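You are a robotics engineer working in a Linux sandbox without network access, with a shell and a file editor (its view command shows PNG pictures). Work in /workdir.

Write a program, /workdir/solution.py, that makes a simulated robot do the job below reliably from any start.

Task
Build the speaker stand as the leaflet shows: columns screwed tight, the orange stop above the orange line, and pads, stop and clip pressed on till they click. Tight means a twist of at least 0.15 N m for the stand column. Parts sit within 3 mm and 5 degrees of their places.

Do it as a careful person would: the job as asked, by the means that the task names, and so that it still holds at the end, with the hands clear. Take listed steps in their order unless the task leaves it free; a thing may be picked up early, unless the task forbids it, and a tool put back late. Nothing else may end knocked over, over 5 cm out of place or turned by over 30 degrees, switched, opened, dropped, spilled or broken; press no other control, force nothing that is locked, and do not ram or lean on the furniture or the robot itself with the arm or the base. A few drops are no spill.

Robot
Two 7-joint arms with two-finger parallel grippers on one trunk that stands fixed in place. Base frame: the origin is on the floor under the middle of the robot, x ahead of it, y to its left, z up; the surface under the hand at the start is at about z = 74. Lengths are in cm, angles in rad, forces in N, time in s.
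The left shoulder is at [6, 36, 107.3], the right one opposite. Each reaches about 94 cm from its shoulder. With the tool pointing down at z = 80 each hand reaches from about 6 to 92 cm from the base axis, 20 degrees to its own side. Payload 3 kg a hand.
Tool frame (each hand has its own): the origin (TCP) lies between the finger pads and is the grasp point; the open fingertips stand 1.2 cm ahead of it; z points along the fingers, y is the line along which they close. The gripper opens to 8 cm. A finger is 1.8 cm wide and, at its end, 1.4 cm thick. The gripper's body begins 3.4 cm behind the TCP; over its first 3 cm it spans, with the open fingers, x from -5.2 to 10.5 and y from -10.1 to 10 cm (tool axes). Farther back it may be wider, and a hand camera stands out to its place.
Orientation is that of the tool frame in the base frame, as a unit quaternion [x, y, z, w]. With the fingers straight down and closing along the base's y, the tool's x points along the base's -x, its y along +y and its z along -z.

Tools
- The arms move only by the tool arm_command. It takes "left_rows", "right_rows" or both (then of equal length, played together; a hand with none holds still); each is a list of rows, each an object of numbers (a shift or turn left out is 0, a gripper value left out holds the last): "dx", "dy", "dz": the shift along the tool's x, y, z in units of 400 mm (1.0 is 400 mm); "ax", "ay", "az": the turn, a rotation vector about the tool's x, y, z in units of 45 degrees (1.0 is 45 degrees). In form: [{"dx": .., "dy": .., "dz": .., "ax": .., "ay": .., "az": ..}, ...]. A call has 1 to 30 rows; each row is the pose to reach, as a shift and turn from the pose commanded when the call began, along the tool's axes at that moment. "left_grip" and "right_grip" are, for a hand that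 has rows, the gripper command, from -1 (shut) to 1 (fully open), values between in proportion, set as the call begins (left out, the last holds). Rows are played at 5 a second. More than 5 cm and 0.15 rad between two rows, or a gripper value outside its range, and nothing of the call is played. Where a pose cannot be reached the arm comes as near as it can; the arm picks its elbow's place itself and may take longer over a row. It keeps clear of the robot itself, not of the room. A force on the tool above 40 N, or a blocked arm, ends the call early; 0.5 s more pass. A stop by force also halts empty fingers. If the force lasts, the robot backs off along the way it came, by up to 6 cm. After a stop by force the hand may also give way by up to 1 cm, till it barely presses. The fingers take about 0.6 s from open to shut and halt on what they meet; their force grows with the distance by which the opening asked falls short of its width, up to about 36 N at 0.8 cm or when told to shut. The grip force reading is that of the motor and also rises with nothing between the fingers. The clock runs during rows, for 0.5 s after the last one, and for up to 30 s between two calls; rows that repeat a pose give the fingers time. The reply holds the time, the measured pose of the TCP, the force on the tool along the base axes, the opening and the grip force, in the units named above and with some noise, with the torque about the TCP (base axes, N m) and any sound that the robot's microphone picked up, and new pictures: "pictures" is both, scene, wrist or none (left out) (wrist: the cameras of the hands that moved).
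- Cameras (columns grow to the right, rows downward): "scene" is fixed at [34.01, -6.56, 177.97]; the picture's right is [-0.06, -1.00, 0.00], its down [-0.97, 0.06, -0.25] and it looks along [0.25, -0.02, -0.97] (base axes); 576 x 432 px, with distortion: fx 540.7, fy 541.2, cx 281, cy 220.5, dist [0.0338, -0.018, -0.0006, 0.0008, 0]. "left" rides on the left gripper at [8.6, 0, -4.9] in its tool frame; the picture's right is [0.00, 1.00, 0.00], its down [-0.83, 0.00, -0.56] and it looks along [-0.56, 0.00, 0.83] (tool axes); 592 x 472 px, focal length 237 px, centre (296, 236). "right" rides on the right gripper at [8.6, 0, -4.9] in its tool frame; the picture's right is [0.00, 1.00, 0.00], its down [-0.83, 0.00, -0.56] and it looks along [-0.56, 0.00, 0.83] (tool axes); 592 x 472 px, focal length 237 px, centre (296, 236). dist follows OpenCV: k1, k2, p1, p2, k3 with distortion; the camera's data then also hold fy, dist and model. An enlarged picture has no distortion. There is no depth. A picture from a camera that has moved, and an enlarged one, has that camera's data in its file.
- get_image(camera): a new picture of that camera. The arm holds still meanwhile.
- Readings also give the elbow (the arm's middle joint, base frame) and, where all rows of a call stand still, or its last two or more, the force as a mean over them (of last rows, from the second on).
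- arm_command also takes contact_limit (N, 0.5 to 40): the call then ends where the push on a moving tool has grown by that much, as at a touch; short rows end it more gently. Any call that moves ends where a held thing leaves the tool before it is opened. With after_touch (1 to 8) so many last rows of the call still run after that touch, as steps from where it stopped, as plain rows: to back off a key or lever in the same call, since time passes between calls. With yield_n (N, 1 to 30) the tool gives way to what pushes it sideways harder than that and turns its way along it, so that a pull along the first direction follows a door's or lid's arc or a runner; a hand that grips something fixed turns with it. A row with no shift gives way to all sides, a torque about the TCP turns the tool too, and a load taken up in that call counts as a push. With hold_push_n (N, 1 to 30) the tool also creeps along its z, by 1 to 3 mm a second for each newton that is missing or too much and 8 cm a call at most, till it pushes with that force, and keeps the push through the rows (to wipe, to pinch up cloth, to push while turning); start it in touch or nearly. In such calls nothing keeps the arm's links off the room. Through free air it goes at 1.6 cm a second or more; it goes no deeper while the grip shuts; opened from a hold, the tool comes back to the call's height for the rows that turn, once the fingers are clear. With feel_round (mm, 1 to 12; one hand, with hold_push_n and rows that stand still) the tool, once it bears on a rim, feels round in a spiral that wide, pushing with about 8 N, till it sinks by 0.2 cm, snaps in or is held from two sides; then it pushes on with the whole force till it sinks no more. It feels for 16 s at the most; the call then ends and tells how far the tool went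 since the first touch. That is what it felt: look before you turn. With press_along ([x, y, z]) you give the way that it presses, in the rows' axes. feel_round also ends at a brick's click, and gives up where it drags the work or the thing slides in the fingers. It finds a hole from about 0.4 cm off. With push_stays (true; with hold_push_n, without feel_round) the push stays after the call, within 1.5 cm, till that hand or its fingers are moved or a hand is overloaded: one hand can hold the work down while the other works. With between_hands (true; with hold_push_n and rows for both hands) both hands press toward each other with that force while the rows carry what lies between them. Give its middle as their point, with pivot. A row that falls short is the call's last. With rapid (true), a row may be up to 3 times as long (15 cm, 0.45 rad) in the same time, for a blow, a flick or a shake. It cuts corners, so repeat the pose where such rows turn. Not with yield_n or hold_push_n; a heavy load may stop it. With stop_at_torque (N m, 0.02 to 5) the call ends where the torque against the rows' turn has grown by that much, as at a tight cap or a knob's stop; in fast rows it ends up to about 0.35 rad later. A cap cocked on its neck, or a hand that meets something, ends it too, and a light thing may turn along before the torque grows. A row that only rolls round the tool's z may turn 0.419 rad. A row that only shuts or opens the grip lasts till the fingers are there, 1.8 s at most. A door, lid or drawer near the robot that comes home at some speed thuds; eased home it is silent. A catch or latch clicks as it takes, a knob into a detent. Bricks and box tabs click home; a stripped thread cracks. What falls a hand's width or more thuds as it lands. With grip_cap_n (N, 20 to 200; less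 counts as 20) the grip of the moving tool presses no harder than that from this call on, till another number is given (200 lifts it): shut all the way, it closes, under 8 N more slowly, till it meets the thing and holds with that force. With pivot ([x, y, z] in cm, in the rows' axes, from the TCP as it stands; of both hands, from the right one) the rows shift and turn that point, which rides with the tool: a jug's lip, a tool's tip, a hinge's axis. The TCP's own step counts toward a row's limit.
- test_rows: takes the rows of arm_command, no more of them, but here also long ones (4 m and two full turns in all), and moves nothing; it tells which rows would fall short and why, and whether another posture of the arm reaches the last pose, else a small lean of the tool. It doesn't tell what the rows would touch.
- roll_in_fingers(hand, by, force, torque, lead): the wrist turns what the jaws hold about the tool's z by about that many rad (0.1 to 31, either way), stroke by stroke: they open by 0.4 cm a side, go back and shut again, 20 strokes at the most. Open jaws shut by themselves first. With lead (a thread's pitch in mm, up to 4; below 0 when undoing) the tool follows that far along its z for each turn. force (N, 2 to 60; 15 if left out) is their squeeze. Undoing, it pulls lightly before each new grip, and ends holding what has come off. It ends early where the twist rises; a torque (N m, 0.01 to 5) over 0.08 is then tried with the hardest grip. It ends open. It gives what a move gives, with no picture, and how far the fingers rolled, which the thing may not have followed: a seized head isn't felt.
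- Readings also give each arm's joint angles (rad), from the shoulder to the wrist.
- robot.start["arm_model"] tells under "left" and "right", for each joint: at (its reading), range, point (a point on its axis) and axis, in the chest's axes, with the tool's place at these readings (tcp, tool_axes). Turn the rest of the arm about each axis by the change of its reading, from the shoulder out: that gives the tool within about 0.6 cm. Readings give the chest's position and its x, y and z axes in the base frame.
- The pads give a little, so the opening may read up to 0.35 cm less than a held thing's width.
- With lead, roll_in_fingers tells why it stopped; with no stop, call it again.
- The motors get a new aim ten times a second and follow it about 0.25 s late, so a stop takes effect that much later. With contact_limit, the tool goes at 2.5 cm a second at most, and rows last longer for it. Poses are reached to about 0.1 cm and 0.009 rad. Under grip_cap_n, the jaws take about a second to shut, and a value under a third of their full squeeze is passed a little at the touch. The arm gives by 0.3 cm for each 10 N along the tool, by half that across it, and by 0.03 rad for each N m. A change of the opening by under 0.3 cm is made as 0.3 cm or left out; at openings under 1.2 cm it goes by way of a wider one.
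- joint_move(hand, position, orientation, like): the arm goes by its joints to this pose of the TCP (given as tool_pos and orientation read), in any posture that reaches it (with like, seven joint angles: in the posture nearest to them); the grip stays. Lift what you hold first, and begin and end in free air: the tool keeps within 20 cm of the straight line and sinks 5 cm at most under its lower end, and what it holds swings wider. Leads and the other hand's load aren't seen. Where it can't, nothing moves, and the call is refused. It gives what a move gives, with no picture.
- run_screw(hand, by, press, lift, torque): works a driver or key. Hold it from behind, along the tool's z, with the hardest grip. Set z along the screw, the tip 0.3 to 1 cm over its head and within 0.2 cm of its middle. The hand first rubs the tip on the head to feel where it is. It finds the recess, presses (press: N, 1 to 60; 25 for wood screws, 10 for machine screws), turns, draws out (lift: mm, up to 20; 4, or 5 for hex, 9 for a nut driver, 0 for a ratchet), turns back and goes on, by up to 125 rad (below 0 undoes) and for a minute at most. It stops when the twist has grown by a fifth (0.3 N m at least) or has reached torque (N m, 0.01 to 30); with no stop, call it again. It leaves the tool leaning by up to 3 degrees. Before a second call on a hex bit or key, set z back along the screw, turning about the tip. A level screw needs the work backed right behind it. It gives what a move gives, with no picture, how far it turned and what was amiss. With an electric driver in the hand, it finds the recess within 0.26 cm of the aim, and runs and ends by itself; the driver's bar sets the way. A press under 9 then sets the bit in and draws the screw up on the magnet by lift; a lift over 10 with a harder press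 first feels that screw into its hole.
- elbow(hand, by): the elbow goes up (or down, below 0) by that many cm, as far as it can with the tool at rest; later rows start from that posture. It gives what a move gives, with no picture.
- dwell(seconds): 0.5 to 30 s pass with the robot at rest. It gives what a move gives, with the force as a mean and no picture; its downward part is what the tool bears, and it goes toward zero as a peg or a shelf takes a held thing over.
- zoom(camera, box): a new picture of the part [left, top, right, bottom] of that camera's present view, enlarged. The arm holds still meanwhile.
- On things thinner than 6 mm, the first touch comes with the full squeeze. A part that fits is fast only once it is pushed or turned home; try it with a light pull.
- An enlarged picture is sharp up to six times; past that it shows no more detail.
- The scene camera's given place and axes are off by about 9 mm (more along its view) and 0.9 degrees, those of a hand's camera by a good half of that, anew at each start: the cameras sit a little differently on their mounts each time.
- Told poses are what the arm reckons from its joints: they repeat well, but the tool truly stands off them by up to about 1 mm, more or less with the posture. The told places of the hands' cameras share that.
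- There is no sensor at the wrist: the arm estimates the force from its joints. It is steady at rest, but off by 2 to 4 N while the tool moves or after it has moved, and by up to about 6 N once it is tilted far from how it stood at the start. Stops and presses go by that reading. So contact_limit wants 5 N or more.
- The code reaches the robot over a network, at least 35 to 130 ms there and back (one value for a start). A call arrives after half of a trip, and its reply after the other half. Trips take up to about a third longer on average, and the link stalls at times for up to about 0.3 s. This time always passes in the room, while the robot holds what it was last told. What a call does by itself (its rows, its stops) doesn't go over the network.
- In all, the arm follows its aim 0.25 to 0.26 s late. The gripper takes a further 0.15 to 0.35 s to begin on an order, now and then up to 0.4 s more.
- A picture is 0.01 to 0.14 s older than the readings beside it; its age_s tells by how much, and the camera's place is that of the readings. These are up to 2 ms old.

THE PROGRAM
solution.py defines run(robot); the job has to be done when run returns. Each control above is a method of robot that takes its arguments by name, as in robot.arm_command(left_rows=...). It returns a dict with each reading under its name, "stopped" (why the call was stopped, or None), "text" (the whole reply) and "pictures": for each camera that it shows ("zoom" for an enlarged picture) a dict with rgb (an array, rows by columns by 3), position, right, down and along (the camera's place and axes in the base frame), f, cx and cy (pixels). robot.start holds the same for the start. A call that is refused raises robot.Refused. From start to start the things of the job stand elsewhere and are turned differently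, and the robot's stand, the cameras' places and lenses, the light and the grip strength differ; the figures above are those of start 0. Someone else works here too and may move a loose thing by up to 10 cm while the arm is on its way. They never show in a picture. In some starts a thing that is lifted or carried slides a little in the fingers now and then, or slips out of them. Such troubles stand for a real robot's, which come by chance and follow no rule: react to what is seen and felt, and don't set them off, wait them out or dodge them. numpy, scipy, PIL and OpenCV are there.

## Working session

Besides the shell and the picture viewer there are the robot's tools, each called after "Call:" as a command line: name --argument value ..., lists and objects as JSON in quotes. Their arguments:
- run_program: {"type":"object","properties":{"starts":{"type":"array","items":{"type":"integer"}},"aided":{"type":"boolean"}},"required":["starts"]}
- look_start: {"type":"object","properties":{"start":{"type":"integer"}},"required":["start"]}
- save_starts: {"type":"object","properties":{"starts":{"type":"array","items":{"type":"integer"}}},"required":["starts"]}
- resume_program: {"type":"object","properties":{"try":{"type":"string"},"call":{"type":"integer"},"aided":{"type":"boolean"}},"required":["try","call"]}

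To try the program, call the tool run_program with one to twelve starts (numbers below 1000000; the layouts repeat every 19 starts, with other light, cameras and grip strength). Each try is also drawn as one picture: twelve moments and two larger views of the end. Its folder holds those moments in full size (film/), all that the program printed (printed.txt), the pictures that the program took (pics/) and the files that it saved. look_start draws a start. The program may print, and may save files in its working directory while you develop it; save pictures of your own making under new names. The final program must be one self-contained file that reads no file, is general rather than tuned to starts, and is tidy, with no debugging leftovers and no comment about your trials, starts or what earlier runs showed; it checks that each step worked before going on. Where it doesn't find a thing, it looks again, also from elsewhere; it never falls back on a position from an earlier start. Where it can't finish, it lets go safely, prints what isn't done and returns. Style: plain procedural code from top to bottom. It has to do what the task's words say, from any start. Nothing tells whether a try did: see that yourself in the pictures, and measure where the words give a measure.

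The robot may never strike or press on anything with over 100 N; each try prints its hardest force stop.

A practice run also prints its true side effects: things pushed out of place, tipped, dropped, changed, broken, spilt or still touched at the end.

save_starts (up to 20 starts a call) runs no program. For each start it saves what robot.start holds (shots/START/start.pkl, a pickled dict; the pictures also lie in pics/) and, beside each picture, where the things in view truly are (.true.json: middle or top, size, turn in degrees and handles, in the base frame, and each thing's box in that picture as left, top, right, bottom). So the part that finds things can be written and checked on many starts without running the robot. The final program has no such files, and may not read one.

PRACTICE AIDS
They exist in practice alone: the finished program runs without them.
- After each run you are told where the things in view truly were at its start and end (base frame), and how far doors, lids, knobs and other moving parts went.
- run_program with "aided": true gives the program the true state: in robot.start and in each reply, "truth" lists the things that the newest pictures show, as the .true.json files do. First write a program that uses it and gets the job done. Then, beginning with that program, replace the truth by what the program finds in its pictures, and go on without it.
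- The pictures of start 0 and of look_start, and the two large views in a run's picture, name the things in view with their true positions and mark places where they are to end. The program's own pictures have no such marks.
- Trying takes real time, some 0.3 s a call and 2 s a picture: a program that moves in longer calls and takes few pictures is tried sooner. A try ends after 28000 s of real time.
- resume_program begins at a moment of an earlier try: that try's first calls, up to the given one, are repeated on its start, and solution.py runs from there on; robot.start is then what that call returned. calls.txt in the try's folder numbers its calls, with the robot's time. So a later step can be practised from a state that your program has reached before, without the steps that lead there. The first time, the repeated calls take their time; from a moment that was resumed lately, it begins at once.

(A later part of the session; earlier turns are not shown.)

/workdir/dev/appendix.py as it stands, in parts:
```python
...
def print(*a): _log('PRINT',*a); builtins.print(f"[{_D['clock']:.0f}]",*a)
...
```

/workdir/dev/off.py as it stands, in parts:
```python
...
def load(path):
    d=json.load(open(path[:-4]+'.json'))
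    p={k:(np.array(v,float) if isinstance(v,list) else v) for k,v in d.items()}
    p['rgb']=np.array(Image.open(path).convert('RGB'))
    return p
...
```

```bash
cd /workdir; cat dev/ctx.sh; grep -n "MOUNT\|PRINT" runs/022_start40/out.txt | sed -n 1,22p; awk '$1>1040 && $1<1101' runs/022_start40/out.txt | cut -c1-260
```

```text
#!/bin/bash
# ctx.sh RUN PATTERN BEFORE AFTER
sed -e "s/'stops so far[^']*',\? \?//; s/ \[\]$//; s/{'grip_cap_n': \([0-9]*\), '[a-z]*_grip': \(-\?[0-9]*\.[0-9]\{1,2\}\)[0-9]*}/grip \2/; s/the force on the tool changed by as much as was asked/TOUCH/; s/'contact_limit'/cl/; s/the \(right\|left\) tool went since the first touch/went/; s/it sank and bears again, or is held from two sides/SANK/; s/ hand out of reach, approached as far as the arm can//; s/(the readings are from after the stop)//; s/'hold_push_n'/push/; s/       \././" /workdir/runs/$1/out.txt | grep -E -B$3 -A$4 -- "$2" | cut -c1-${5:-210}
65: 120.1 #74 MOUNT clip [57.9, -13.2, 75.4] real 155 cpu 39
78: 145.7 #85 PRINT Trying again: the fingers did not get hold of the clip.
136: 260.2 #136 MOUNT column [72.1, -16.9, 75.4] real 318 cpu 75
185: 404.8 #175 MOUNT column [62.6, -19.0, 75.4] real 473 cpu 76
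243: 567.1 #223 MOUNT column [69.2, -3.8, 75.4] real 652 cpu 78
310: 729.6 #277 MOUNT column [59.6, -5.8, 75.4] real 843 cpu 80
359: 875.1 #316 MOUNT ring [72.1, -16.9, 82.5] real 1010 cpu 82
395: 915.0 #345 MOUNT ring [62.7, -18.9, 82.3] real 1058 cpu 84
430: 965.5 #373 MOUNT ring [69.2, -3.6, 82.3] real 1133 cpu 85
466:1010.8 #402 MOUNT ring [59.7, -5.8, 82.4] real 1195 cpu 87
500:1040.7 #429 MOUNT frame [65.9, -11.3, 83.8] real 1235 cpu 88
536:1078.3 #458 MOUNT pad [75.5, -16.1, 84.5] real 1276 cpu 89
541:1086.6 #461 PRINT Trying again: the right hand did not get to its place.
548:1094.5 #466 PRINT Trying again: the right hand did not get to its place.
553:1099.6 #469 PRINT Trying again: the right hand did not get to its place.
558:1104.6 #472 PRINT Trying again: the right hand did not get to its place.
563:1109.5 #475 PRINT Trying again: the right hand did not get to its place.
568:1114.4 #478 PRINT Trying again: the right hand did not get to its place.
573:1119.3 #481 PRINT Trying again: the right hand did not get to its place.
578:1124.3 #484 PRINT Trying again: the right hand did not get to its place.
583:1129.2 #487 PRINT Trying again: the right hand did not get to its place.
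588:1134.2 #490 PRINT Trying again: the right hand did not get to its place.
1040.7 #427       . l 5  [59.61, -5.71, 90.01] yaw -77 tilt -0.00 F [-0.3, -0.6, -1.3] o 3.78 
1040.7 #428    see plate v123 share 0.56 moved [0.02, -0.01, -0.01] err [-0.03, -0.11, 0.05] dyaw -0.4 tilt 0.0/0
1040.7 #429    see ring v124 share 0.91 moved [0.01, 0.07, -0.19] err [-0.03, -0.01, 0.07] tilt 0.3/0
1040.7 #429    seat ring [0.06, 0.0, 0.01] tilt 0.3 
1040.7 #429    seat ring [0.06, 0.0, 0.01] tilt 0.3 
1040.7 #429 DONE ring
1040.7 #429 MOUNT frame [65.9, -11.3, 83.8] real 1235 cpu 88
1040.7 #429   plan take the frame 8.0 right [59.1, -48.6, 75.7] yaw 105 tilt -0.03 -> yaw 13 tilt -0.00 w 3.5
1042.7 #430       . l 4  [59.64, -5.73, 100.11] yaw -77 tilt -0.01 F [0.0, 0.5, -1.9] o 3.78 
1048.1 #431       . l 20  [40.08, 50.02, 100.07] yaw -0 tilt 0.00 F [0.4, -0.2, 0.6] o 3.78 
1051.8 #432       . r 15  [52.52, -50.33, 100.2] yaw 105 tilt -0.03 F [-1.9, 0.9, -1.6] o 3.73 
1053.7 #433       . r 6  [52.58, -50.28, 82.67] yaw 105 tilt -0.03 F [-0.9, 0.3, -0.8] o 3.73 
1054.9 #434       . r 1 {'grip_cap_n': 200, 'right_grip': 0.1499999999999999} [52.57, -50.28, 82.68] yaw 105 tilt -0.03 F [-0.8, 0.2, -1.0] o 4.63 
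1054.9 #435    see frame v125 share 0.76 moved [0.11, -0.09, 0.04] err [-0.0, -0.13, 0.12] dyaw -0.3 tilt 2.2/2
1055.9 #436       . r 1  [52.75, -50.53, 82.76] yaw 105 tilt -0.02 F [-0.1, 1.1, -1.6] o 4.63 
1055.9 #437    see frame v126 share 0.75 moved [-0.02, 0.02, 0.01] err [-0.02, -0.11, 0.13] dyaw -0.3 tilt 2.2/2
1057.0 #438       . r 1  [52.59, -50.38, 80.04] yaw 105 tilt -0.01 F [0.7, 1.7, -0.6] o 4.63 
1060.0 #439       . r 12 {'contact_limit': 10} [52.61, -50.5, 76.74] yaw 104 tilt -0.02 F [0.9, 0.8, 0.0] o 4.63 
1061.8 #440       . r 1 {'grip_cap_n': 200, 'right_grip': -1.0} [52.6, -50.49, 76.74] yaw 104 tilt -0.02 F [0.9, 0.8, 0.0] o 3.47 
1062.8 #441       . r 2  [52.64, -50.43, 79.18] yaw 104 tilt -0.02 F [0.3, 1.0, -4.3] o 3.47 
1062.8 #442    held frame v127 shares [0.71, 0.71, 0.5, 0.37] moved [0.09, 0.06, -0.04] offset [-0.01, -6.74, 1.21] err [-0.02, -0.15, 0.14] dyaw -0.5 tilt 1.8/2
1064.6 #443       . r 4  [52.46, -50.42, 89.17] yaw 104 tilt -0.02 F [-0.2, 0.5, -3.5] o 3.47 
1067.9 #444       . r 13  [64.42, -4.75, 89.0] yaw 13 tilt -0.02 F [0.5, 0.3, -4.5] o 3.47 
1067.9 #445    see plate v128 share 0.73 moved [-0.13, -0.01, -0.01] err [-0.16, -0.12, 0.04] dyaw -0.2 tilt 0.4/0
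1069.2 #446       . r 1  [64.3, -4.78, 87.13] yaw 12 tilt 0.01 F [-0.2, 0.1, -4.7] o 3.47 
1069.2 #447    held frame v129 shares [0.69, 0.69, 0.37, 0.27] moved [-0.12, -0.04, 0.11] offset [-0.12, -6.78, 1.32] err [0.07, -0.08, 0.07] dyaw -0.6 tilt 1.1/1
1069.2 #448    see plate v130 share 0.77 moved [0.15, -0.04, 0.08] err [-0.01, -0.16, 0.12] dyaw -0.2 tilt 0.6/0
1070.5 #449       . r 1  [64.3, -4.9, 86.59] yaw 12 tilt -0.00 F [1.1, 0.6, -3.1] o 3.47 
1071.3 #450       . r 1  [64.39, -4.75, 86.71] yaw 13 tilt -0.00 F [1.2, 0.2, -3.0] o 3.47 
1072.2 #451       . r 1  [64.31, -4.88, 86.61] yaw 13 tilt -0.00 F [0.9, 0.8, -3.4] o 3.47 
1074.8 #452       . r 10 {'contact_limit': 6} [64.29, -4.77, 85.28] yaw 13 tilt -0.01 F [-0.6, 0.7, -3.5] o 3.47 
1074.8 #452    seat frame [0.07, 0.03, 0.03] tilt 0.2 
1074.8 #453    held frame v131 shares [0.7, 0.47, 0.7, 0.29] moved [-0.05, 0.01, -0.02] offset [-0.18, -6.77, 1.3] err [0.05, -0.04, 0.07] dyaw -0.3 tilt 0.3/0
1074.8 #454    see plate v132 share 0.67 moved [0.02, -0.0, -0.0] err [0.01, -0.16, 0.12] dyaw -0.3 tilt 0.4/0
1074.8 #454    seat frame [0.04, 0.0, 0.06] tilt 0.3 
1076.6 #455       . r 1 {'grip_cap_n': 200, 'right_grip': 0.14250000000000007} [64.29, -4.77, 85.3] yaw 13 tilt -0.01 F [-0.4, 0.2, -1.0] o 4.57 
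1078.3 #456       . r 5  [64.34, -4.83, 91.3] yaw 13 tilt -0.01 F [-0.5, 0.4, -1.5] o 4.57 
1078.3 #457    see plate v133 share 0.67 moved [-0.06, 0.0, -0.05] err [-0.05, -0.16, 0.07] dyaw -0.3 tilt 0.3/0
1078.3 #458    see frame v134 share 0.79 moved [-0.04, -0.01, -0.08] err [0.02, -0.04, 0.09] dyaw -0.4 tilt 0.2/0
1078.3 #458    seat frame [0.04, -0.05, 0.02] tilt 0.4 
1078.3 #458    seat frame [0.04, -0.05, 0.02] tilt 0.4 
1078.3 #458 DONE frame
1078.3 #458 MOUNT pad [75.5, -16.1, 84.5] real 1276 cpu 89
1078.3 #458   plan take the pad 12.6 right [53.1, 17.1, 74.4] yaw 135 tilt -0.26 -> yaw 73 tilt -0.26 w 3.0
1084.9 #459       . r 19  [56.31, 11.07, 91.33] yaw 102 tilt -0.20 F [-0.2, 0.1, -0.5] o 4.57 ['right hand out of reach, approached as far as the arm can: row 15 (row 15: joint 1 at its end (1 is at the shoulder); short by 1.5 cm and 0.122 rad)']
1085.8 #460       . r 5  [56.3, 11.08, 91.36] yaw 103 tilt -0.20 F [-0.7, 0.6, -0.4] o 4.57 ['right hand out of reach, approached as far as the arm can: row 1 (row 1: joint 1 at its end (1 is at the shoulder); short by 1.3 cm and 0.105 rad)']
1086.6 #461       . r 5  [56.31, 11.08, 91.35] yaw 103 tilt -0.20 F [-0.7, 0.6, -0.4] o 4.57 ['right hand out of reach, approached as far as the arm can: row 1 (row 1: joint 1 at its end (1 is at the shoulder); short by 1.3 cm and 0.105 rad)']
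1086.6 #461 PRINT Trying again: the right hand did not get to its place.
1087.8 #462       . r 1 {'grip_cap_n': 200, 'right_grip': 0.4175} [56.31, 11.08, 91.35] yaw 103 tilt -0.20 F [-0.7, 0.7, -0.4] o 5.67 
1089.6 #463       . r 5  [56.37, 11.0, 97.32] yaw 103 tilt -0.20 F [-1.6, 1.0, -1.1] o 5.67 
1089.6 #463   plan take the pad 12.6 right [53.1, 17.1, 74.4] yaw 135 tilt -0.26 -> yaw 73 tilt -0.26 w 3.0
1092.9 #464       . r 5  [56.38, 10.99, 97.3] yaw 103 tilt -0.20 F [-1.5, 0.9, -1.3] o 5.67 ['right hand out of reach, approached as far as the arm can: row 1 (row 1: joint 1 at its end (1 is at the shoulder); short by 1.5 cm and 0.122 rad)']
1093.7 #465       . r 5  [56.32, 11.03, 97.33] yaw 103 tilt -0.20 F [-1.1, 1.7, -1.5] o 5.67 ['right hand out of reach, approached as far as the arm can: row 1 (row 1: joint 1 at its end (1 is at the shoulder); short by 1.3 cm and 0.105 rad)']
1094.5 #466       . r 5  [56.33, 11.03, 97.37] yaw 103 tilt -0.20 F [-1.1, 1.3, -1.0] o 5.67 ['right hand out of reach, approached as far as the arm can: row 1 (row 1: joint 1 at its end (1 is at the shoulder); short by 1.3 cm and 0.105 rad)']
1094.5 #466 PRINT Trying again: the right hand did not get to its place.
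1094.5 #466   plan take the pad 12.6 right [53.1, 17.1, 74.4] yaw 135 tilt -0.26 -> yaw 73 tilt -0.26 w 3.0
1097.8 #467       . r 5  [56.2, 11.09, 97.34] yaw 104 tilt -0.20 F [-0.6, 0.2, -0.7] o 5.67 ['right hand out of reach, approached as far as the arm can: row 1 (row 1: joint 1 at its end (1 is at the shoulder); short by 1.3 cm and 0.105 rad)']
1098.8 #468       . r 5  [56.17, 11.16, 97.32] yaw 104 tilt -0.21 F [-0.6, -0.3, -0.4] o 5.67 ['right hand out of reach, approached as far as the arm can: row 1 (row 1: joint 1 at its end (1 is at the shoulder); short by 1.3 cm and 0.105 rad)']
1099.6 #469       . r 5  [56.18, 11.16, 97.32] yaw 104 tilt -0.21 F [-0.7, -0.1, -0.4] o 5.67 ['right hand out of reach, approached as far as the arm can: row 1 (row 1: joint 1 at its end (1 is at the shoulder); short by 1.3 cm and 0.105 rad)']
1099.6 #469 PRINT Trying again: the right hand did not get to its place.
1099.6 #469   plan take the pad 12.6 right [53.1, 17.1, 74.4] yaw 135 tilt -0.26 -> yaw 73 tilt -0.26 w 3.0
```

```bash
cd /workdir; awk '$1>1140 && $1<1345' runs/022_start46/out.txt | cut -c1-220
```

```text
1143.0 #435       . l 5 {'hold_push_n': 8, 'feel_round': 4} [59.97, -21.77, 83.87] yaw -96 tilt -0.01 F [1.9, 2.0, 0.9] o 2.65 ['the left tool went since the first touch: [0.02, -0.04, -2.26]', 'it sank and bears again, 
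1143.0 #436    held ring v113 shares [0.84, 0.82, 0.86, 0.24] moved [0.11, 0.03, -0.12] offset [-0.06, -0.06, 1.49] err [-0.09, 0.07, -0.02] tilt 0.5/0
1143.0 #437    see plate v114 share 0.67 moved [0.01, 0.04, 0.03] err [-0.06, 0.05, -0.02] dyaw -0.6 tilt 0.0/0
1143.0 #437    seat ring [0.03, 0.06, -0.0] tilt 0.5 
1144.6 #438       . l 1 {'grip_cap_n': 200, 'left_grip': -0.0625} [59.97, -21.77, 83.86] yaw -96 tilt -0.01 F [0.5, 1.1, -1.8] o 3.77 
1146.2 #439       . l 5  [59.96, -21.75, 89.89] yaw -96 tilt -0.01 F [0.8, -0.3, -0.5] o 3.77 
1146.2 #440    see plate v115 share 0.67 moved [-0.03, -0.02, 0.0] err [-0.09, 0.03, -0.01] dyaw -0.6 tilt 0.1/0
1146.2 #441    see ring v116 share 0.87 moved [-0.02, 0.02, 0.03] err [-0.11, 0.1, 0.01] tilt 0.4/0
1146.2 #441    seat ring [-0.02, 0.04, 0.02] tilt 0.4 
1146.2 #441    seat ring [-0.02, 0.04, 0.02] tilt 0.4 
1146.2 #441 DONE ring
1146.2 #441 MOUNT ring [64.6, -9.2, 82.4] real 1421 cpu 132
1146.2 #441   plan take the ring 1.5 left [67.8, 13.0, 74.4] yaw -45 tilt -0.00 -> yaw -81 tilt 0.00 w 2.8
1150.1 #442       . l 12  [67.79, 12.96, 89.94] yaw -45 tilt -0.00 F [1.2, 0.6, 0.2] o 3.77 
1151.3 #443       . l 3  [67.85, 12.96, 81.93] yaw -45 tilt 0.00 F [1.2, 0.3, -1.6] o 3.77 
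1152.1 #444       . l 1 {'grip_cap_n': 200, 'left_grip': -0.025000000000000022} [67.82, 12.98, 81.89] yaw -45 tilt 0.00 F [1.8, 0.4, -2.2] o 3.77 
1152.1 #445    see ring v117 share 0.97 moved [-0.05, -0.02, -0.02] err [-0.04, 0.06, -0.05] tilt 0.1/0
1153.1 #446       . l 1  [67.72, 12.97, 81.88] yaw -45 tilt 0.00 F [1.8, 0.5, -0.9] o 3.77 
1153.1 #447    see ring v118 share 0.97 moved [0.01, 0.01, -0.01] err [-0.03, 0.07, -0.05] tilt 0.1/0
1154.0 #448       . l 1  [67.83, 12.9, 79.28] yaw -45 tilt -0.01 F [1.4, 0.9, 0.0] o 3.77 
1157.1 #449       . l 12 {'contact_limit': 10} [67.79, 13.05, 75.87] yaw -45 tilt 0.00 F [1.7, -0.4, 0.2] o 3.77 
1158.5 #450       . l 1 {'grip_cap_n': 20, 'left_grip': -1.0} [67.8, 13.06, 75.88] yaw -45 tilt 0.00 F [1.6, 0.9, 1.1] o 2.55 
1159.5 #451       . l 2  [67.75, 13.06, 78.37] yaw -45 tilt 0.00 F [2.1, 1.3, -1.7] o 2.55 
1159.5 #452    held ring v119 shares [0.81, 0.81, 0.81, 0.17] moved [-0.04, 0.1, 0.05] offset [-0.08, 0.01, 1.58] err [-0.08, 0.01, -0.11] tilt 0.4/0
1161.1 #453       . l 4  [67.7, 13.01, 89.35] yaw -45 tilt 0.00 F [1.3, 0.4, -2.7] o 2.55 
1164.0 #454       . l 8  [64.62, -9.07, 89.29] yaw -81 tilt -0.00 F [-0.4, 1.9, -1.3] o 2.44 
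1164.0 #455    see plate v120 share 0.66 moved [-0.03, -0.04, 0.01] err [-0.12, -0.01, -0.0] dyaw -0.7 tilt 0.3/0
1165.1 #456       . l 1  [64.56, -9.12, 87.41] yaw -81 tilt -0.00 F [-0.6, 1.9, 1.1] o 2.44 
1165.1 #457    held ring v121 shares [0.72, 0.71, 0.27, 0.12] moved [-0.02, -0.07, 0.07] offset [-0.1, -0.06, 1.65] err [-0.07, -0.03, -0.04] tilt 0.5/1
1165.1 #458    see plate v122 share 0.66 moved [-0.02, 0.02, 0.01] err [-0.14, 0.0, 0.01] dyaw -0.6 tilt 0.2/0
1166.6 #459       . l 2  [64.55, -8.96, 86.8] yaw -81 tilt -0.00 F [0.2, 0.6, 0.4] o 2.44 
1167.4 #460       . l 1  [64.57, -9.04, 86.73] yaw -81 tilt 0.00 F [-1.1, 1.3, -1.5] o 2.44 
1168.2 #461       . l 1  [64.57, -9.02, 86.86] yaw -81 tilt -0.00 F [1.8, 1.5, -1.1] o 2.44 
1172.7 #462       . l 19 {'contact_limit': 6} [64.56, -9.06, 83.97] yaw -81 tilt -0.00 F [2.5, -0.1, -1.2] o 2.63 
1172.7 #462    seat ring [0.03, -0.01, -0.07] tilt 0.3 
1172.7 #463    held ring v123 shares [0.85, 0.83, 0.85, 0.18] moved [0.04, 0.01, -0.11] offset [-0.06, -0.06, 1.55] err [-0.08, 0.07, -0.08] tilt 0.6/1
1172.7 #464    see plate v124 share 0.63 moved [0.03, 0.02, 0.0] err [-0.12, 0.03, 0.01] dyaw -0.7 tilt 0.1/0
1172.7 #464    seat ring [0.02, -0.04, 0.03] tilt 0.5 
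1174.3 #465       . l 1 {'grip_cap_n': 200, 'left_grip': -0.0675} [64.58, -9.06, 84.02] yaw -81 tilt 0.00 F [0.2, 0.8, 0.8] o 3.72 
1175.9 #466       . l 5  [64.55, -9.03, 89.98] yaw -81 tilt 0.00 F [-0.7, 0.2, 0.2] o 3.72 
1175.9 #467    see plate v125 share 0.64 moved [-0.02, -0.04, -0.01] err [-0.14, -0.02, 0.0] dyaw -0.7 tilt 0.2/0
1175.9 #468    see ring v126 share 0.89 moved [-0.0, -0.01, -0.02] err [-0.09, 0.06, 0.0] tilt 0.6/0
1175.9 #468    seat ring [-0.01, -0.03, 0.02] tilt 0.4 
1175.9 #468    seat ring [-0.01, -0.03, 0.02] tilt 0.4 
1175.9 #468 DONE ring
1175.9 #468 MOUNT frame [66.7, -17.2, 83.8] real 1462 cpu 133
1175.9 #468   plan take the frame 1.9 right [64.4, -46.0, 75.7] yaw 88 tilt -0.01 -> yaw 159 tilt 0.00 w 3.5
1177.9 #469       . l 4  [64.55, -9.05, 100.11] yaw -81 tilt 0.00 F [0.2, 1.2, -1.9] o 3.72 
1182.9 #470       . l 22  [40.06, 50.07, 99.94] yaw 0 tilt -0.01 F [1.2, 1.1, -0.2] o 3.72 
1186.2 #471       . r 12  [57.61, -45.7, 99.98] yaw 88 tilt -0.01 F [-1.6, 1.5, -3.2] o 3.77 
1188.0 #472       . r 6  [57.66, -45.78, 82.98] yaw 88 tilt -0.01 F [0.3, 1.2, 0.1] o 3.77 
1189.0 #473       . r 1 {'grip_cap_n': 200, 'right_grip': 0.1499999999999999} [57.67, -45.76, 82.96] yaw 88 tilt -0.01 F [0.1, 1.6, -0.1] o 4.55 
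1189.0 #474    see frame v127 share 0.74 moved [-0.04, 0.15, 0.07] err [-0.08, 0.26, -0.03] dyaw 0.5 tilt 0.1/0
1190.1 #475       . r 1  [57.59, -45.57, 83.07] yaw 87 tilt -0.00 F [0.2, 1.4, -0.5] o 4.55 
1190.1 #476    see frame v128 share 0.75 moved [0.03, 0.03, -0.02] err [-0.05, 0.28, -0.04] dyaw 0.5 tilt 0.1/0
1191.1 #477       . r 1  [57.59, -45.47, 80.24] yaw 88 tilt 0.00 F [0.3, 0.5, -1.5] o 4.55 
1194.0 #478       . r 11 {'contact_limit': 10} [57.62, -45.49, 77.0] yaw 87 tilt -0.00 F [-0.2, -0.3, -2.5] o 4.55 
1195.5 #479       . r 1 {'grip_cap_n': 200, 'right_grip': -1.0} [57.59, -45.48, 77.01] yaw 87 tilt -0.00 F [-0.9, -1.1, -1.8] o 3.48 
1196.5 #480       . r 2  [57.53, -45.54, 79.48] yaw 87 tilt -0.00 F [-1.1, 0.6, -5.7] o 3.48 
1196.5 #481    held frame v129 shares [0.3, 0.37, 0.21, 0.37] moved [0.01, 0.19, 0.46] offset [0.02, -6.57, 1.75] err [-0.09, 0.23, 0.3] dyaw 0.9 tilt 2.2/5
1198.1 #482       . r 4  [57.53, -45.57, 89.47] yaw 87 tilt -0.00 F [-0.3, 0.3, -1.9] o 0.0 ['the held thing left the tool']
1198.1 #482 PRINT Trying again: the frame slipped out of the fingers.
1199.7 #483       . r 5  [57.47, -45.6, 95.5] yaw 87 tilt -0.01 F [-0.8, 0.4, -1.6] o 0.0 
1201.1 #484       . r 3  [57.48, -45.52, 102.17] yaw 87 tilt -0.00 F [-0.2, 1.6, -1.4] o 0.0 
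1204.7 #485       . r 15  [62.01, -45.87, 102.12] yaw -10 tilt 0.15 F [0.4, 0.5, -2.9] o 0.0 
1206.3 #486       . r 1 {'grip_cap_n': 200, 'right_grip': 1.0} [62.0, -45.87, 102.11] yaw -10 tilt 0.15 F [0.5, 0.7, -3.1] o 8.01 
1206.3 #487   scan frame v130 n=2 0.66 [66.7, -45.9, 75.7] err [-0.13, 0.17, -0.09] dyaw 0.8 tilt 0.2/0 | 0.30 [64.0, -45.5, 84.2] err [-2.85, 0.58, 8.4] dyaw -87.9 tilt 3.3/0
1206.3 #487    see frame v131 share 0.21 moved [-1.15, 0.35, -0.52] err [-3.87, 0.56, 11.45] dyaw 2.5 tilt 2.1/0
1206.3 #488    pegs v132 0.78
1206.3 #489    pegs v133 0.00
1206.3 #489   plan take the frame 0.7 right [66.7, -45.9, 75.7] yaw 88 tilt -0.00 -> yaw 159 tilt 0.00 w 3.5
1213.9 #490       . r 15  [73.47, -46.22, 102.03] yaw 88 tilt -0.00 F [-0.5, -0.4, -0.7] o 8.01 
1216.0 #491       . r 7  [73.48, -46.18, 83.08] yaw 88 tilt -0.00 F [2.3, 0.1, -1.0] o 8.01 
1217.2 #492       . r 1 {'grip_cap_n': 200, 'right_grip': 0.1499999999999999} [73.45, -46.15, 82.98] yaw 88 tilt -0.00 F [2.1, 0.1, -2.3] o 4.6 
1217.2 #493    see frame v134 share 0.75 moved [-0.07, -0.1, 0.05] err [-0.2, 0.07, -0.05] dyaw 0.8 tilt 0.1/0
1218.2 #494       . r 1  [73.36, -46.33, 83.11] yaw 88 tilt -0.00 F [1.2, 1.2, -1.5] o 4.6 
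1218.2 #495    see frame v135 share 0.73 moved [0.04, 0.02, -0.01] err [-0.16, 0.09, -0.05] dyaw 0.8 tilt 0.1/0
1219.4 #496       . r 1  [73.36, -46.3, 80.17] yaw 88 tilt -0.01 F [-0.4, 1.3, -0.8] o 4.6 
1222.2 #497       . r 11 {'contact_limit': 10} [73.4, -46.21, 77.07] yaw 88 tilt 0.00 F [0.7, 1.5, -1.4] o 4.6 
1224.0 #498       . r 1 {'grip_cap_n': 200, 'right_grip': -1.0} [73.4, -46.28, 77.07] yaw 88 tilt 0.00 F [-0.5, 1.6, -0.7] o 3.46 
1225.1 #499       . r 2  [73.35, -46.24, 79.52] yaw 88 tilt 0.00 F [-1.4, 1.2, -3.7] o 3.46 
1225.1 #500    held frame v136 shares [0.62, 0.39, 0.62, 0.25] moved [0.07, 0.15, -0.02] offset [0.06, 6.91, 1.31] err [-0.16, 0.07, -0.02] dyaw 0.8 tilt 0.4/0
1226.8 #501       . r 4  [73.41, -46.27, 89.04] yaw 88 tilt 0.00 F [0.2, 1.2, -4.1] o 3.46 
1229.4 #502       . r 10  [68.94, -10.66, 89.14] yaw 159 tilt 0.01 F [-1.0, -0.3, -3.1] o 3.46 
1229.4 #503    see plate v137 share 0.68 moved [0.09, 0.09, -0.02] err [-0.05, 0.08, -0.01] dyaw -0.1 tilt 0.4/0
1230.5 #504       . r 1  [69.04, -10.67, 87.11] yaw 160 tilt 0.00 F [1.0, 0.7, -4.2] o 3.46 
1230.5 #505    held frame v138 shares [0.69, 0.69, 0.41, 0.21] moved [-0.03, -0.13, 0.05] offset [0.03, 6.78, 1.36] err [-0.06, 0.05, -0.06] dyaw 0.9 tilt 0.5/0
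1230.5 #506    see plate v139 share 0.75 moved [-0.02, -0.07, -0.03] err [-0.08, 0.01, -0.04] dyaw -0.1 tilt 0.5/0
1232.0 #507       . r 2  [69.03, -10.96, 86.52] yaw 160 tilt 0.00 F [-0.3, 1.1, -3.6] o 3.46 
1232.8 #508       . r 1  [68.95, -10.86, 86.54] yaw 160 tilt 0.01 F [0.5, 0.3, -2.8] o 3.46 
1233.7 #509       . r 1  [68.98, -10.87, 86.54] yaw 160 tilt 0.00 F [1.0, 0.7, -3.7] o 3.46 
1236.3 #510       . r 10 {'contact_limit': 6} [68.97, -10.88, 85.19] yaw 160 tilt 0.01 F [-0.6, 2.1, -3.4] o 3.46 
1236.3 #510    seat frame [-0.01, -0.01, 0.07] tilt 0.2 
1236.3 #511    held frame v140 shares [0.75, 0.46, 0.54, 0.29] moved [-0.01, -0.03, -0.01] offset [0.02, 6.75, 1.35] err [-0.03, 0.07, -0.07] dyaw 1.0 tilt 0.5/0
1236.3 #512    see plate v141 share 0.62 moved [0.02, 0.01, 0.01] err [-0.05, 0.02, -0.03] dyaw -0.2 tilt 0.4/0
1236.3 #512    seat frame [-0.01, -0.06, 0.07] tilt 0.3 
1238.0 #513       . r 1 {'grip_cap_n': 200, 'right_grip': 0.14000000000000012} [68.99, -10.89, 85.2] yaw 160 tilt 0.01 F [-0.7, 0.6, -1.0] o 4.58 
1239.6 #514       . r 5  [68.95, -10.9, 91.13] yaw 160 tilt 0.01 F [-1.8, 0.8, -1.6] o 4.58 
1239.6 #515    see plate v142 share 0.64 moved [-0.04, 0.03, 0.01] err [-0.09, 0.05, -0.02] dyaw 0.0 tilt 0.4/0
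1239.6 #516    see frame v143 share 0.70 moved [-0.01, 0.04, -0.03] err [-0.03, 0.11, 0.0] dyaw 1.0 tilt 0.2/0
1239.6 #516    seat frame [-0.02, -0.03, 0.02] tilt 0.3 
1239.6 #516    seat frame [-0.02, -0.03, 0.02] tilt 0.3 
1239.6 #516 DONE frame
1239.6 #516 MOUNT pad [72.2, -26.4, 84.4] real 1532 cpu 139
1239.6 #516   plan take the pad 9.2 right [58.7, 12.9, 74.4] yaw 105 tilt 0.00 -> yaw -20 tilt 0.00 w 3.0
1244.9 #517       . r 9  [58.85, 12.78, 91.2] yaw 105 tilt 0.00 F [0.5, 0.9, -3.3] o 4.58 
1246.3 #518       . r 4  [58.7, 13.03, 81.95] yaw 105 tilt -0.01 F [-0.2, 0.6, -0.2] o 4.58 
1247.3 #519       . r 1 {'grip_cap_n': 200, 'right_grip': 0.02499999999999991} [58.71, 13.01, 81.9] yaw 105 tilt -0.01 F [-1.0, 0.8, -1.1] o 4.08 
1247.3 #520    see pad v144 share 0.70 moved [-0.05, 0.09, -0.04] err [-0.11, 0.09, -0.04] tilt 0.3/0
1248.3 #521       . r 1  [58.69, 13.01, 81.9] yaw 105 tilt -0.01 F [-0.5, 0.4, -1.1] o 4.08 
1248.3 #522    see pad v145 share 0.70 moved [-0.02, -0.02, 0.0] err [-0.13, 0.07, -0.04] tilt 0.5/0
1249.4 #523       . r 1  [58.68, 12.96, 79.29] yaw 105 tilt -0.01 F [0.8, 0.2, -1.7] o 4.08 
1252.4 #524       . r 12 {'contact_limit': 10} [58.64, 13.03, 75.9] yaw 105 tilt -0.01 F [0.6, 1.9, -1.7] o 4.08 
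1253.6 #525       . r 1 {'grip_cap_n': 200, 'right_grip': -1.0} [58.64, 13.03, 75.89] yaw 105 tilt -0.01 F [0.5, 1.8, -1.7] o 2.89 
1254.7 #526       . r 2  [58.6, 12.99, 78.41] yaw 105 tilt -0.01 F [-0.4, -1.0, -1.0] o 2.89 
1254.7 #527    held pad v146 shares [0.74, 0.74, 0.52, 0.12] moved [-0.07, 0.13, 0.04] offset [-0.0, 0.12, 1.57] err [-0.22, 0.18, -0.06] tilt 0.5/0
1256.3 #528       . r 4  [58.74, 12.96, 89.59] yaw 105 tilt -0.01 F [0.1, 2.4, -1.2] o 2.91 
1260.3 #529       . r 17  [72.08, -26.37, 89.64] yaw -20 tilt -0.01 F [-0.1, 3.5, -0.2] o 2.91 
1260.3 #530    see frame v147 share 0.78 moved [-0.18, 0.03, -0.07] err [-0.21, 0.14, -0.07] dyaw 1.0 tilt 0.3/0
1260.3 #530   plan hold the frame 6.4
1262.0 #531       . l 1 {'grip_cap_n': 200, 'left_grip': -1.0} [40.12, 49.99, 99.95] yaw -0 tilt -0.01 F [0.7, 0.7, -0.1] o 0.0 
1267.1 #532       . l 22  [61.54, -11.45, 99.94] yaw -87 tilt -0.50 F [1.2, 0.3, 0.9] o 0.0 
1268.5 #533       . l 4  [61.39, -11.5, 89.13] yaw -87 tilt -0.51 F [0.8, 1.4, 1.4] o 0.0 
1269.7 #534       . l 3  [61.33, -11.55, 86.7] yaw -87 tilt -0.51 F [1.2, -0.3, -0.5] o 0.0 
1270.5 #535       . l 1  [61.48, -11.41, 86.8] yaw -87 tilt -0.50 F [0.4, -0.7, -0.5] o 0.0 
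1272.2 #536       . l 5 {'contact_limit': 6} [61.46, -11.43, 86.08] yaw -87 tilt -0.50 F [1.5, 0.7, 0.5] o 0.0 
1273.0 #537       . l 1 {'contact_limit': 6} [61.36, -11.57, 86.08] yaw -87 tilt -0.51 F [2.7, 3.5, 0.0] o 0.0 
1273.8 #538       . l 1 {'contact_limit': 6} [61.45, -11.44, 86.08] yaw -87 tilt -0.51 F [0.5, 1.8, -0.3] o 0.0 
1274.6 #539       . r 1  [71.91, -26.47, 87.66] yaw -20 tilt -0.01 F [-1.3, -0.1, -1.9] o 2.91 
1274.6 #540    held pad v148 shares [0.75, 0.73, 0.23, 0.23] moved [0.15, -0.01, 0.08] offset [0.15, 0.11, 1.64] err [0.02, 0.18, -0.18] tilt 0.3/0
1274.6 #541    see frame v149 share 0.70 moved [0.0, 0.07, 0.0] err [-0.2, 0.21, -0.07] dyaw 1.0 tilt 0.1/0
1276.0 #542       . r 2  [72.09, -26.39, 87.07] yaw -20 tilt -0.01 F [-1.2, 0.7, -1.7] o 2.91 
1276.8 #543       . r 1  [72.08, -26.38, 87.09] yaw -20 tilt -0.01 F [-1.1, 0.6, -1.8] o 2.91 
1277.7 #544       . r 1  [72.11, -26.48, 87.12] yaw -20 tilt -0.01 F [-0.3, -0.1, 0.4] o 2.91 
1279.9 #545       . r 8 {'contact_limit': 6} [72.17, -26.47, 86.06] yaw -20 tilt -0.02 F [2.0, -1.9, 0.0] o 2.91 
1286.9 #546       . r 5 {'hold_push_n': 30, 'feel_round': 4} [72.4, -26.36, 85.9] yaw -20 tilt -0.00 F [-2.9, 0.6, 3.3] o 2.91 ['the right tool went since the first touch: [0.24, 0.09, -0.11]', 'heard: snap', 'it sank an
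1288.5 #547       . r 1 {'grip_cap_n': 200, 'right_grip': 0.0024999999999999467} [72.39, -26.36, 85.89] yaw -20 tilt -0.00 F [-1.9, 0.5, -2.2] o 4.0 
1290.1 #548       . r 5  [72.48, -26.41, 91.78] yaw -20 tilt -0.00 F [0.8, 0.3, -1.9] o 4.0 
1291.4 #549       . l 3  [61.51, -11.41, 90.09] yaw -87 tilt -0.51 F [0.4, 1.7, 0.5] o 0.0 
1291.4 #550    see frame v150 share 0.67 moved [0.06, 0.08, 0.01] err [-0.25, 0.19, -0.06] dyaw 0.5 tilt 0.3/0
1291.4 #551    see pad v151 share 0.79 moved [0.16, 0.12, -0.01] err [-0.14, 0.23, -0.07] tilt 0.4/0
1291.4 #551    seat pad [-0.0, 0.03, -0.06] tilt 0.5 
1291.4 #551    seat pad [-0.0, 0.03, -0.06] tilt 0.5 
1291.4 #551 DONE pad
1291.4 #551 MOUNT pad [76.6, -13.4, 84.3] real 1686 cpu 142
1291.4 #551   plan take the pad 17.7 right [58.8, 6.9, 74.4] yaw 15 tilt -0.26 -> yaw 115 tilt -0.26 w 3.0
1295.1 #552       . l 4  [61.51, -11.38, 100.02] yaw -87 tilt -0.51 F [3.2, 1.6, -1.0] o 0.0 
1300.2 #553       . l 22  [40.02, 50.08, 99.93] yaw -0 tilt -0.00 F [2.7, -0.7, 0.0] o 0.0 
1303.6 #554       . r 13  [58.42, 6.89, 91.8] yaw 15 tilt -0.26 F [0.7, 0.0, -0.1] o 4.0 
1305.2 #555       . r 4  [58.6, 6.81, 82.03] yaw 15 tilt -0.26 F [0.0, 4.0, -1.0] o 4.0 
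1306.0 #556       . r 1 {'grip_cap_n': 200, 'right_grip': 0.02499999999999991} [58.59, 6.81, 82.04] yaw 15 tilt -0.26 F [0.0, 4.1, -0.6] o 4.0 
1306.0 #557    see pad v152 share 0.78 moved [-0.09, 0.11, -0.06] err [-0.22, 0.16, -0.07] tilt 0.1/0
1307.0 #558       . r 1  [58.4, 7.05, 82.07] yaw 15 tilt -0.26 F [0.0, 1.2, 0.2] o 4.0 
1307.0 #559    see pad v153 share 0.78 moved [-0.0, 0.01, -0.02] err [-0.21, 0.17, -0.09] tilt 0.3/0
1308.1 #560       . r 1  [58.44, 7.0, 79.22] yaw 15 tilt -0.26 F [-0.7, 0.8, 0.1] o 4.0 
1310.9 #561       . r 11 {'contact_limit': 10} [58.48, 7.0, 75.97] yaw 15 tilt -0.26 F [0.6, 0.1, -0.4] o 4.0 
1312.1 #562       . r 1 {'grip_cap_n': 200, 'right_grip': -1.0} [58.48, 7.0, 75.97] yaw 15 tilt -0.26 F [0.5, 0.1, -0.5] o 2.89 
1313.1 #563       . r 2  [58.45, 6.97, 78.51] yaw 15 tilt -0.25 F [0.5, 2.7, -0.8] o 2.89 
1313.1 #564    held pad v154 shares [0.72, 0.72, 0.44, 0.16] moved [-0.03, 0.12, -0.02] offset [0.19, 0.13, 1.64] err [-0.16, 0.16, -0.03] tilt 1.0/0
1314.7 #565       . r 4  [58.45, 6.91, 89.68] yaw 15 tilt -0.25 F [-0.8, 0.6, -2.5] o 2.89 
1318.1 #566       . r 14  [76.92, -13.49, 89.71] yaw 115 tilt -0.27 F [0.7, 1.3, -2.1] o 2.89 
1318.1 #567    see frame v155 share 0.67 moved [0.12, -0.18, -0.03] err [-0.13, 0.0, -0.09] dyaw 0.4 tilt 0.3/0
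1318.1 #567   plan hold the frame 9.3
1319.5 #568       . l 1 {'grip_cap_n': 200, 'left_grip': -1.0} [40.06, 50.01, 99.92] yaw -0 tilt -0.00 F [1.0, 0.1, -2.4] o 0.0 
1324.7 #569       . l 22  [61.37, -10.68, 100.13] yaw -86 tilt -0.50 F [-0.8, 1.4, -1.0] o 0.0 ['left hand out of reach, approached as far as the arm can: row 22 (row 22: the arm would meet the other arm; short by 1.0 cm
1326.2 #570       . l 4  [61.49, -11.49, 89.02] yaw -87 tilt -0.50 F [0.1, 1.8, 0.1] o 0.0 
1327.4 #571       . l 3  [61.52, -11.55, 86.79] yaw -87 tilt -0.51 F [0.6, 1.8, 0.0] o 0.0 
1329.5 #572       . l 5 {'contact_limit': 6} [61.57, -11.53, 86.07] yaw -87 tilt -0.50 F [1.0, 0.8, 1.4] o 0.0 ['the force on the tool changed by as much as was asked']
1329.5 #572 PRINT Trying again: the left hand did not get to its place.
1330.7 #573       . r 2  [76.9, -13.45, 92.2] yaw 115 tilt -0.26 F [-0.5, 0.9, -2.0] o 2.89 
1332.3 #574       . l 5  [61.57, -11.51, 92.05] yaw -87 tilt -0.50 F [0.9, -0.5, -1.0] o 0.0 
1333.6 #575       . l 3  [61.52, -11.51, 99.93] yaw -87 tilt -0.50 F [1.6, 0.1, -0.6] o 0.0 
1338.6 #576       . l 22  [40.18, 50.1, 99.8] yaw -0 tilt -0.01 F [-0.5, 0.2, -0.9] o 0.0 
1339.7 #577       . r 2  [76.89, -13.54, 94.71] yaw 115 tilt -0.26 F [-1.3, 0.9, -0.9] o 2.89 
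1343.1 #578       . r 14  [58.54, 6.88, 94.74] yaw 15 tilt -0.27 F [1.0, 0.9, -0.9] o 2.89 
```

```bash
cd /workdir; dev/ctx.sh 022_start40 "did not get hold" 13 12 200; echo; dev/ctx.sh 022_start36 "did not get hold" 13 12 200; python3 - <<'EOF'
import pickle,numpy as np
s=pickle.load(open('shots/2/start.pkl','rb'))
m=s['arm_model']['right']
for k,v in m.items(): print(k,v)
EOF
```

```text
 120.1 #74 MOUNT clip [57.9, -13.2, 75.4] real 155 cpu 39
 120.1 #74   plan take the clip 29.7 right [76.5, -51.0, 75.2] yaw 113 tilt 0.52 -> yaw 90 tilt 0.52 w 2.8000000000000007
 129.9 #75. l 14  [39.83, 49.87, 100.66] yaw 0 tilt -0.00 F [0.8, -0.4, -0.1] o 8.0 
 130.8 #76. l 1  [40.08, 49.99, 100.08] yaw 0 tilt -0.00 F [0.7, 0.1, 1.4] o 8.0 
 135.5 #77. r 20  [74.89, -50.91, 100.05] yaw 113 tilt 0.52 F [0.0, 1.5, 1.2] o 8.0 
 137.3 #78. r 6  [74.92, -50.78, 82.68] yaw 113 tilt 0.53 F [1.7, 0.5, 0.5] o 8.0 
 139.2 #79. r 1 grip -0.02 [74.89, -50.76, 82.63] yaw 113 tilt 0.53 F [1.2, 0.3, -0.1] o 3.9 
 139.2 #80    see clip v14 share 0.89 moved [0.07, 0.12, -0.05] err [-0.01, -0.07, -0.07] dyaw -0.4 tilt 90.1/90
 140.2 #81. r 1  [75.04, -50.61, 82.57] yaw 113 tilt 0.52 F [0.3, 0.6, -0.1] o 3.9 
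 140.2 #82    see clip v15 share 0.91 moved [0.01, 0.06, -0.02] err [0.0, -0.02, -0.09] dyaw -0.4 tilt 90.1/90
 141.4 #83. r 1  [74.91, -50.47, 79.91] yaw 113 tilt 0.53 F [1.1, 1.8, -0.4] o 3.9 
 144.5 #84. r 12 {cl: 10} [75.05, -50.6, 76.63] yaw 113 tilt 0.52 F [2.2, 0.4, 2.1] o 3.9 
 145.7 #85. r 1 grip -1.0 [75.04, -50.59, 76.62] yaw 112 tilt 0.52 F [1.4, 0.1, 1.9] o 0.0 
 145.7 #85 PRINT Trying again: the fingers did not get hold of the clip.
 147.4 #86. r 5  [74.93, -50.56, 82.59] yaw 112 tilt 0.52 F [1.4, -0.3, -0.2] o 0.0 
 149.7 #87. r 7  [74.99, -50.63, 101.57] yaw 112 tilt 0.52 F [1.0, -0.6, 0.4] o 0.0 
 154.3 #88. r 20  [74.61, -50.67, 101.65] yaw -12 tilt 0.15 F [0.1, 0.9, -0.8] o 0.0 
 155.7 #89. r 1 grip 1.0 [74.61, -50.67, 101.66] yaw -12 tilt 0.15 F [-0.1, 0.7, -0.8] o 8.0 
 155.7 #90   scan clip v16 n=56 0.86 [76.0, -43.7, 75.2] err [0.03, -0.11, -0.01] dyaw -0.8 tilt 90.0/90 | 0.57 [70.1, -53.3, 75.3] err [-4.43, -10.29, 0.09] dyaw 57.9 tilt 89.9/90 | 0.56 [75.2, -43.7
 155.7 #90    see clip v17 share 0.14 moved [1.32, -0.44, 0.03] err [1.88, -7.65, -0.06] dyaw -1.4 tilt 90.1/90
 155.7 #90   plan take the clip 18.2 right [76.0, -43.7, 75.2] yaw 37 tilt -0.26 -> yaw 105 tilt 1.05 w 2.6000000000000005
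 177.2 #91. r 10  [74.65, -44.74, 101.65] yaw 37 tilt -0.26 F [0.6, -0.9, -0.3] o 8.0 
 179.2 #92. r 7  [74.6, -44.82, 82.81] yaw 37 tilt -0.26 F [-0.4, -0.1, 0.9] o 8.0 
 181.0 #93. r 1 grip -0.07 [74.58, -44.83, 82.76] yaw 37 tilt -0.26 F [-0.4, -0.6, 0.6] o 3.7 
 181.0 #94    see clip v18 share 0.90 moved [-0.05, 0.02, -0.04] err [-0.01, -0.09, -0.05] dyaw -0.6 tilt 90.2/90
 182.0 #95. r 1  [74.54, -44.72, 82.65] yaw 37 tilt -0.26 F [-0.4, -0.9, 0.4] o 3.7 

 205.1 #100. l 1 grip -0.32 [33.4, -8.92, 82.24] yaw 180 tilt -0.27 F [0.8, 0.6, -1.2] o 2.74 
 205.1 #101    see clip v17 share 0.51 moved [0.01, -0.34, 0.0] err [-10.14, -6.73, -1.49] dyaw 25.0 tilt 90.0/0
 206.0 #102. l 1  [33.39, -9.18, 82.24] yaw 180 tilt -0.26 F [0.6, 0.5, -0.4] o 2.74 
 206.0 #103    see clip v18 share 0.42 moved [-1.67, 0.07, 0.03] err [-11.82, -6.81, -1.45] dyaw 20.6 tilt 90.0/0
 206.9 #104. l 1  [31.83, -9.36, 82.38] yaw 174 tilt -0.26 F [1.2, 0.8, 1.0] o 2.74 
 206.9 #105    see clip v19 share 0.65 moved [0.13, 0.71, 0.02] err [-11.68, -5.98, -1.43] dyaw 29.9 tilt 90.0/0
 207.8 #106. l 1  [31.81, -8.47, 82.29] yaw 179 tilt -0.26 F [-0.2, -0.2, -1.0] o 2.74 
 207.8 #107    see clip v20 share 0.45 moved [-0.97, -0.36, 0.01] err [-12.65, -6.4, -1.42] dyaw 31.7 tilt 89.9/0
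 208.7 #108. l 1  [30.87, -8.86, 82.34] yaw 176 tilt -0.26 F [1.4, 0.5, -0.2] o 2.74 
 208.7 #109    see clip v21 share 0.66 moved [-0.31, 0.96, 0.1] err [-12.96, -5.34, -1.32] dyaw 58.9 tilt 89.8/0
 209.6 #110. l 1  [30.65, -7.94, 79.75] yaw 180 tilt -0.26 F [0.5, 0.5, -0.7] o 2.74 
 212.5 #111. l 12 {cl: 10} [30.53, -7.85, 76.39] yaw 180 tilt -0.26 F [1.9, 0.5, -0.2] o 2.74 
 213.8 #112. l 1 grip -1.0 [30.53, -7.84, 76.41] yaw 180 tilt -0.26 F [0.1, 0.1, -1.1] o 0.0 
 213.8 #112 PRINT Trying again: the fingers did not get hold of the clip.
 215.3 #113. l 5  [30.5, -7.81, 82.51] yaw 180 tilt -0.26 F [1.0, 0.3, 0.2] o 0.0 
 217.6 #114. l 6  [30.62, -7.86, 99.95] yaw 180 tilt -0.26 F [0.2, 0.4, -0.7] o 0.0 
 222.7 #115. l 23  [38.45, 41.44, 100.12] yaw -27 tilt -0.03 F [-1.2, 0.6, 0.3] o 0.0 
 224.1 #116. l 4  [40.04, 50.0, 100.02] yaw 0 tilt -0.00 F [0.9, 0.9, 0.7] o 0.0 
 224.9 #117. r 1  [39.97, -50.01, 102.58] yaw -0 tilt 0.00 F [-0.8, -0.8, -0.8] o 8.0 
 228.4 #118. r 14  [27.52, -10.7, 102.58] yaw 50 tilt 0.15 F [-0.7, 0.5, 0.5] o 8.0 
 228.4 #119   scan clip v22 n=63 0.69 [43.5, -2.3, 75.3] err [0.17, 0.19, -0.1] dyaw 1.3 tilt 0.1/0 | 0.50 [42.0, -15.9, 76.8] err [-1.29, -13.43, -1.41] dyaw -59.0 tilt 179.8/0 | 0.48 [39.9, 0.2, 76.
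 228.4 #119    see clip v23 share 0.21 moved [-1.45, 0.74, -0.03] err [-14.41, -4.59, -1.34] dyaw 85.2 tilt 89.7/0
 228.4 #119   plan take the clip 0.1 right [43.5, -2.3, 75.3] yaw 61 tilt -0.00 -> yaw 62 tilt 0.00 w 1.6
 251.1 #120. r 7  [43.51, -2.25, 102.6] yaw 61 tilt -0.00 F [0.3, 0.4, 0.9] o 8.0 
 253.1 #121. r 7  [43.44, -2.27, 83.48] yaw 61 tilt -0.00 F [-1.8, -0.5, 0.2] o 8.0 
 254.7 #122. r 1 grip -0.32 [43.44, -2.29, 83.48] yaw 61 tilt -0.00 F [-1.7, -0.7, 0.2] o 2.66 
at [0.27332, -0.06824, 0.09529, 2.33141, 0.0082, 0.87842, 0.36338]
range [[-2.86234, 2.86234], [-1.72788, 1.72788], [-2.86234, 2.86234], [0.10472, 3.03687], [-2.86234, 2.86234], [-0.57596, 3.12414], [-3.64774, 2.07694]]
point [[6.0, -36.0, 0.0], [6.0, -36.0, 0.0], [3.93, -36.58, 31.53], [11.6, -33.61, 32.09], [44.13, -21.18, 13.91], [44.13, -21.18, 13.91], [52.35, -18.06, 3.21]]
axis [[0.0, 0.0, 1.0], [-0.27, 0.9629, 0.0], [-0.0656, -0.0184, 0.9977], [-0.3601, 0.9329, -0.0065], [0.7194, 0.2733, -0.6386], [-0.3552, 0.9348, -0.0002], [-0.0002, -0.0003, -1.0]]
slides [False, False, False, False, False, False, False]
tcp [52.35, -18.06, -6.79]
tool_axes [[-1.0, 0.0002, 0.0002], [0.0002, 1.0, -0.0003], [-0.0002, -0.0003, -1.0]]
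```

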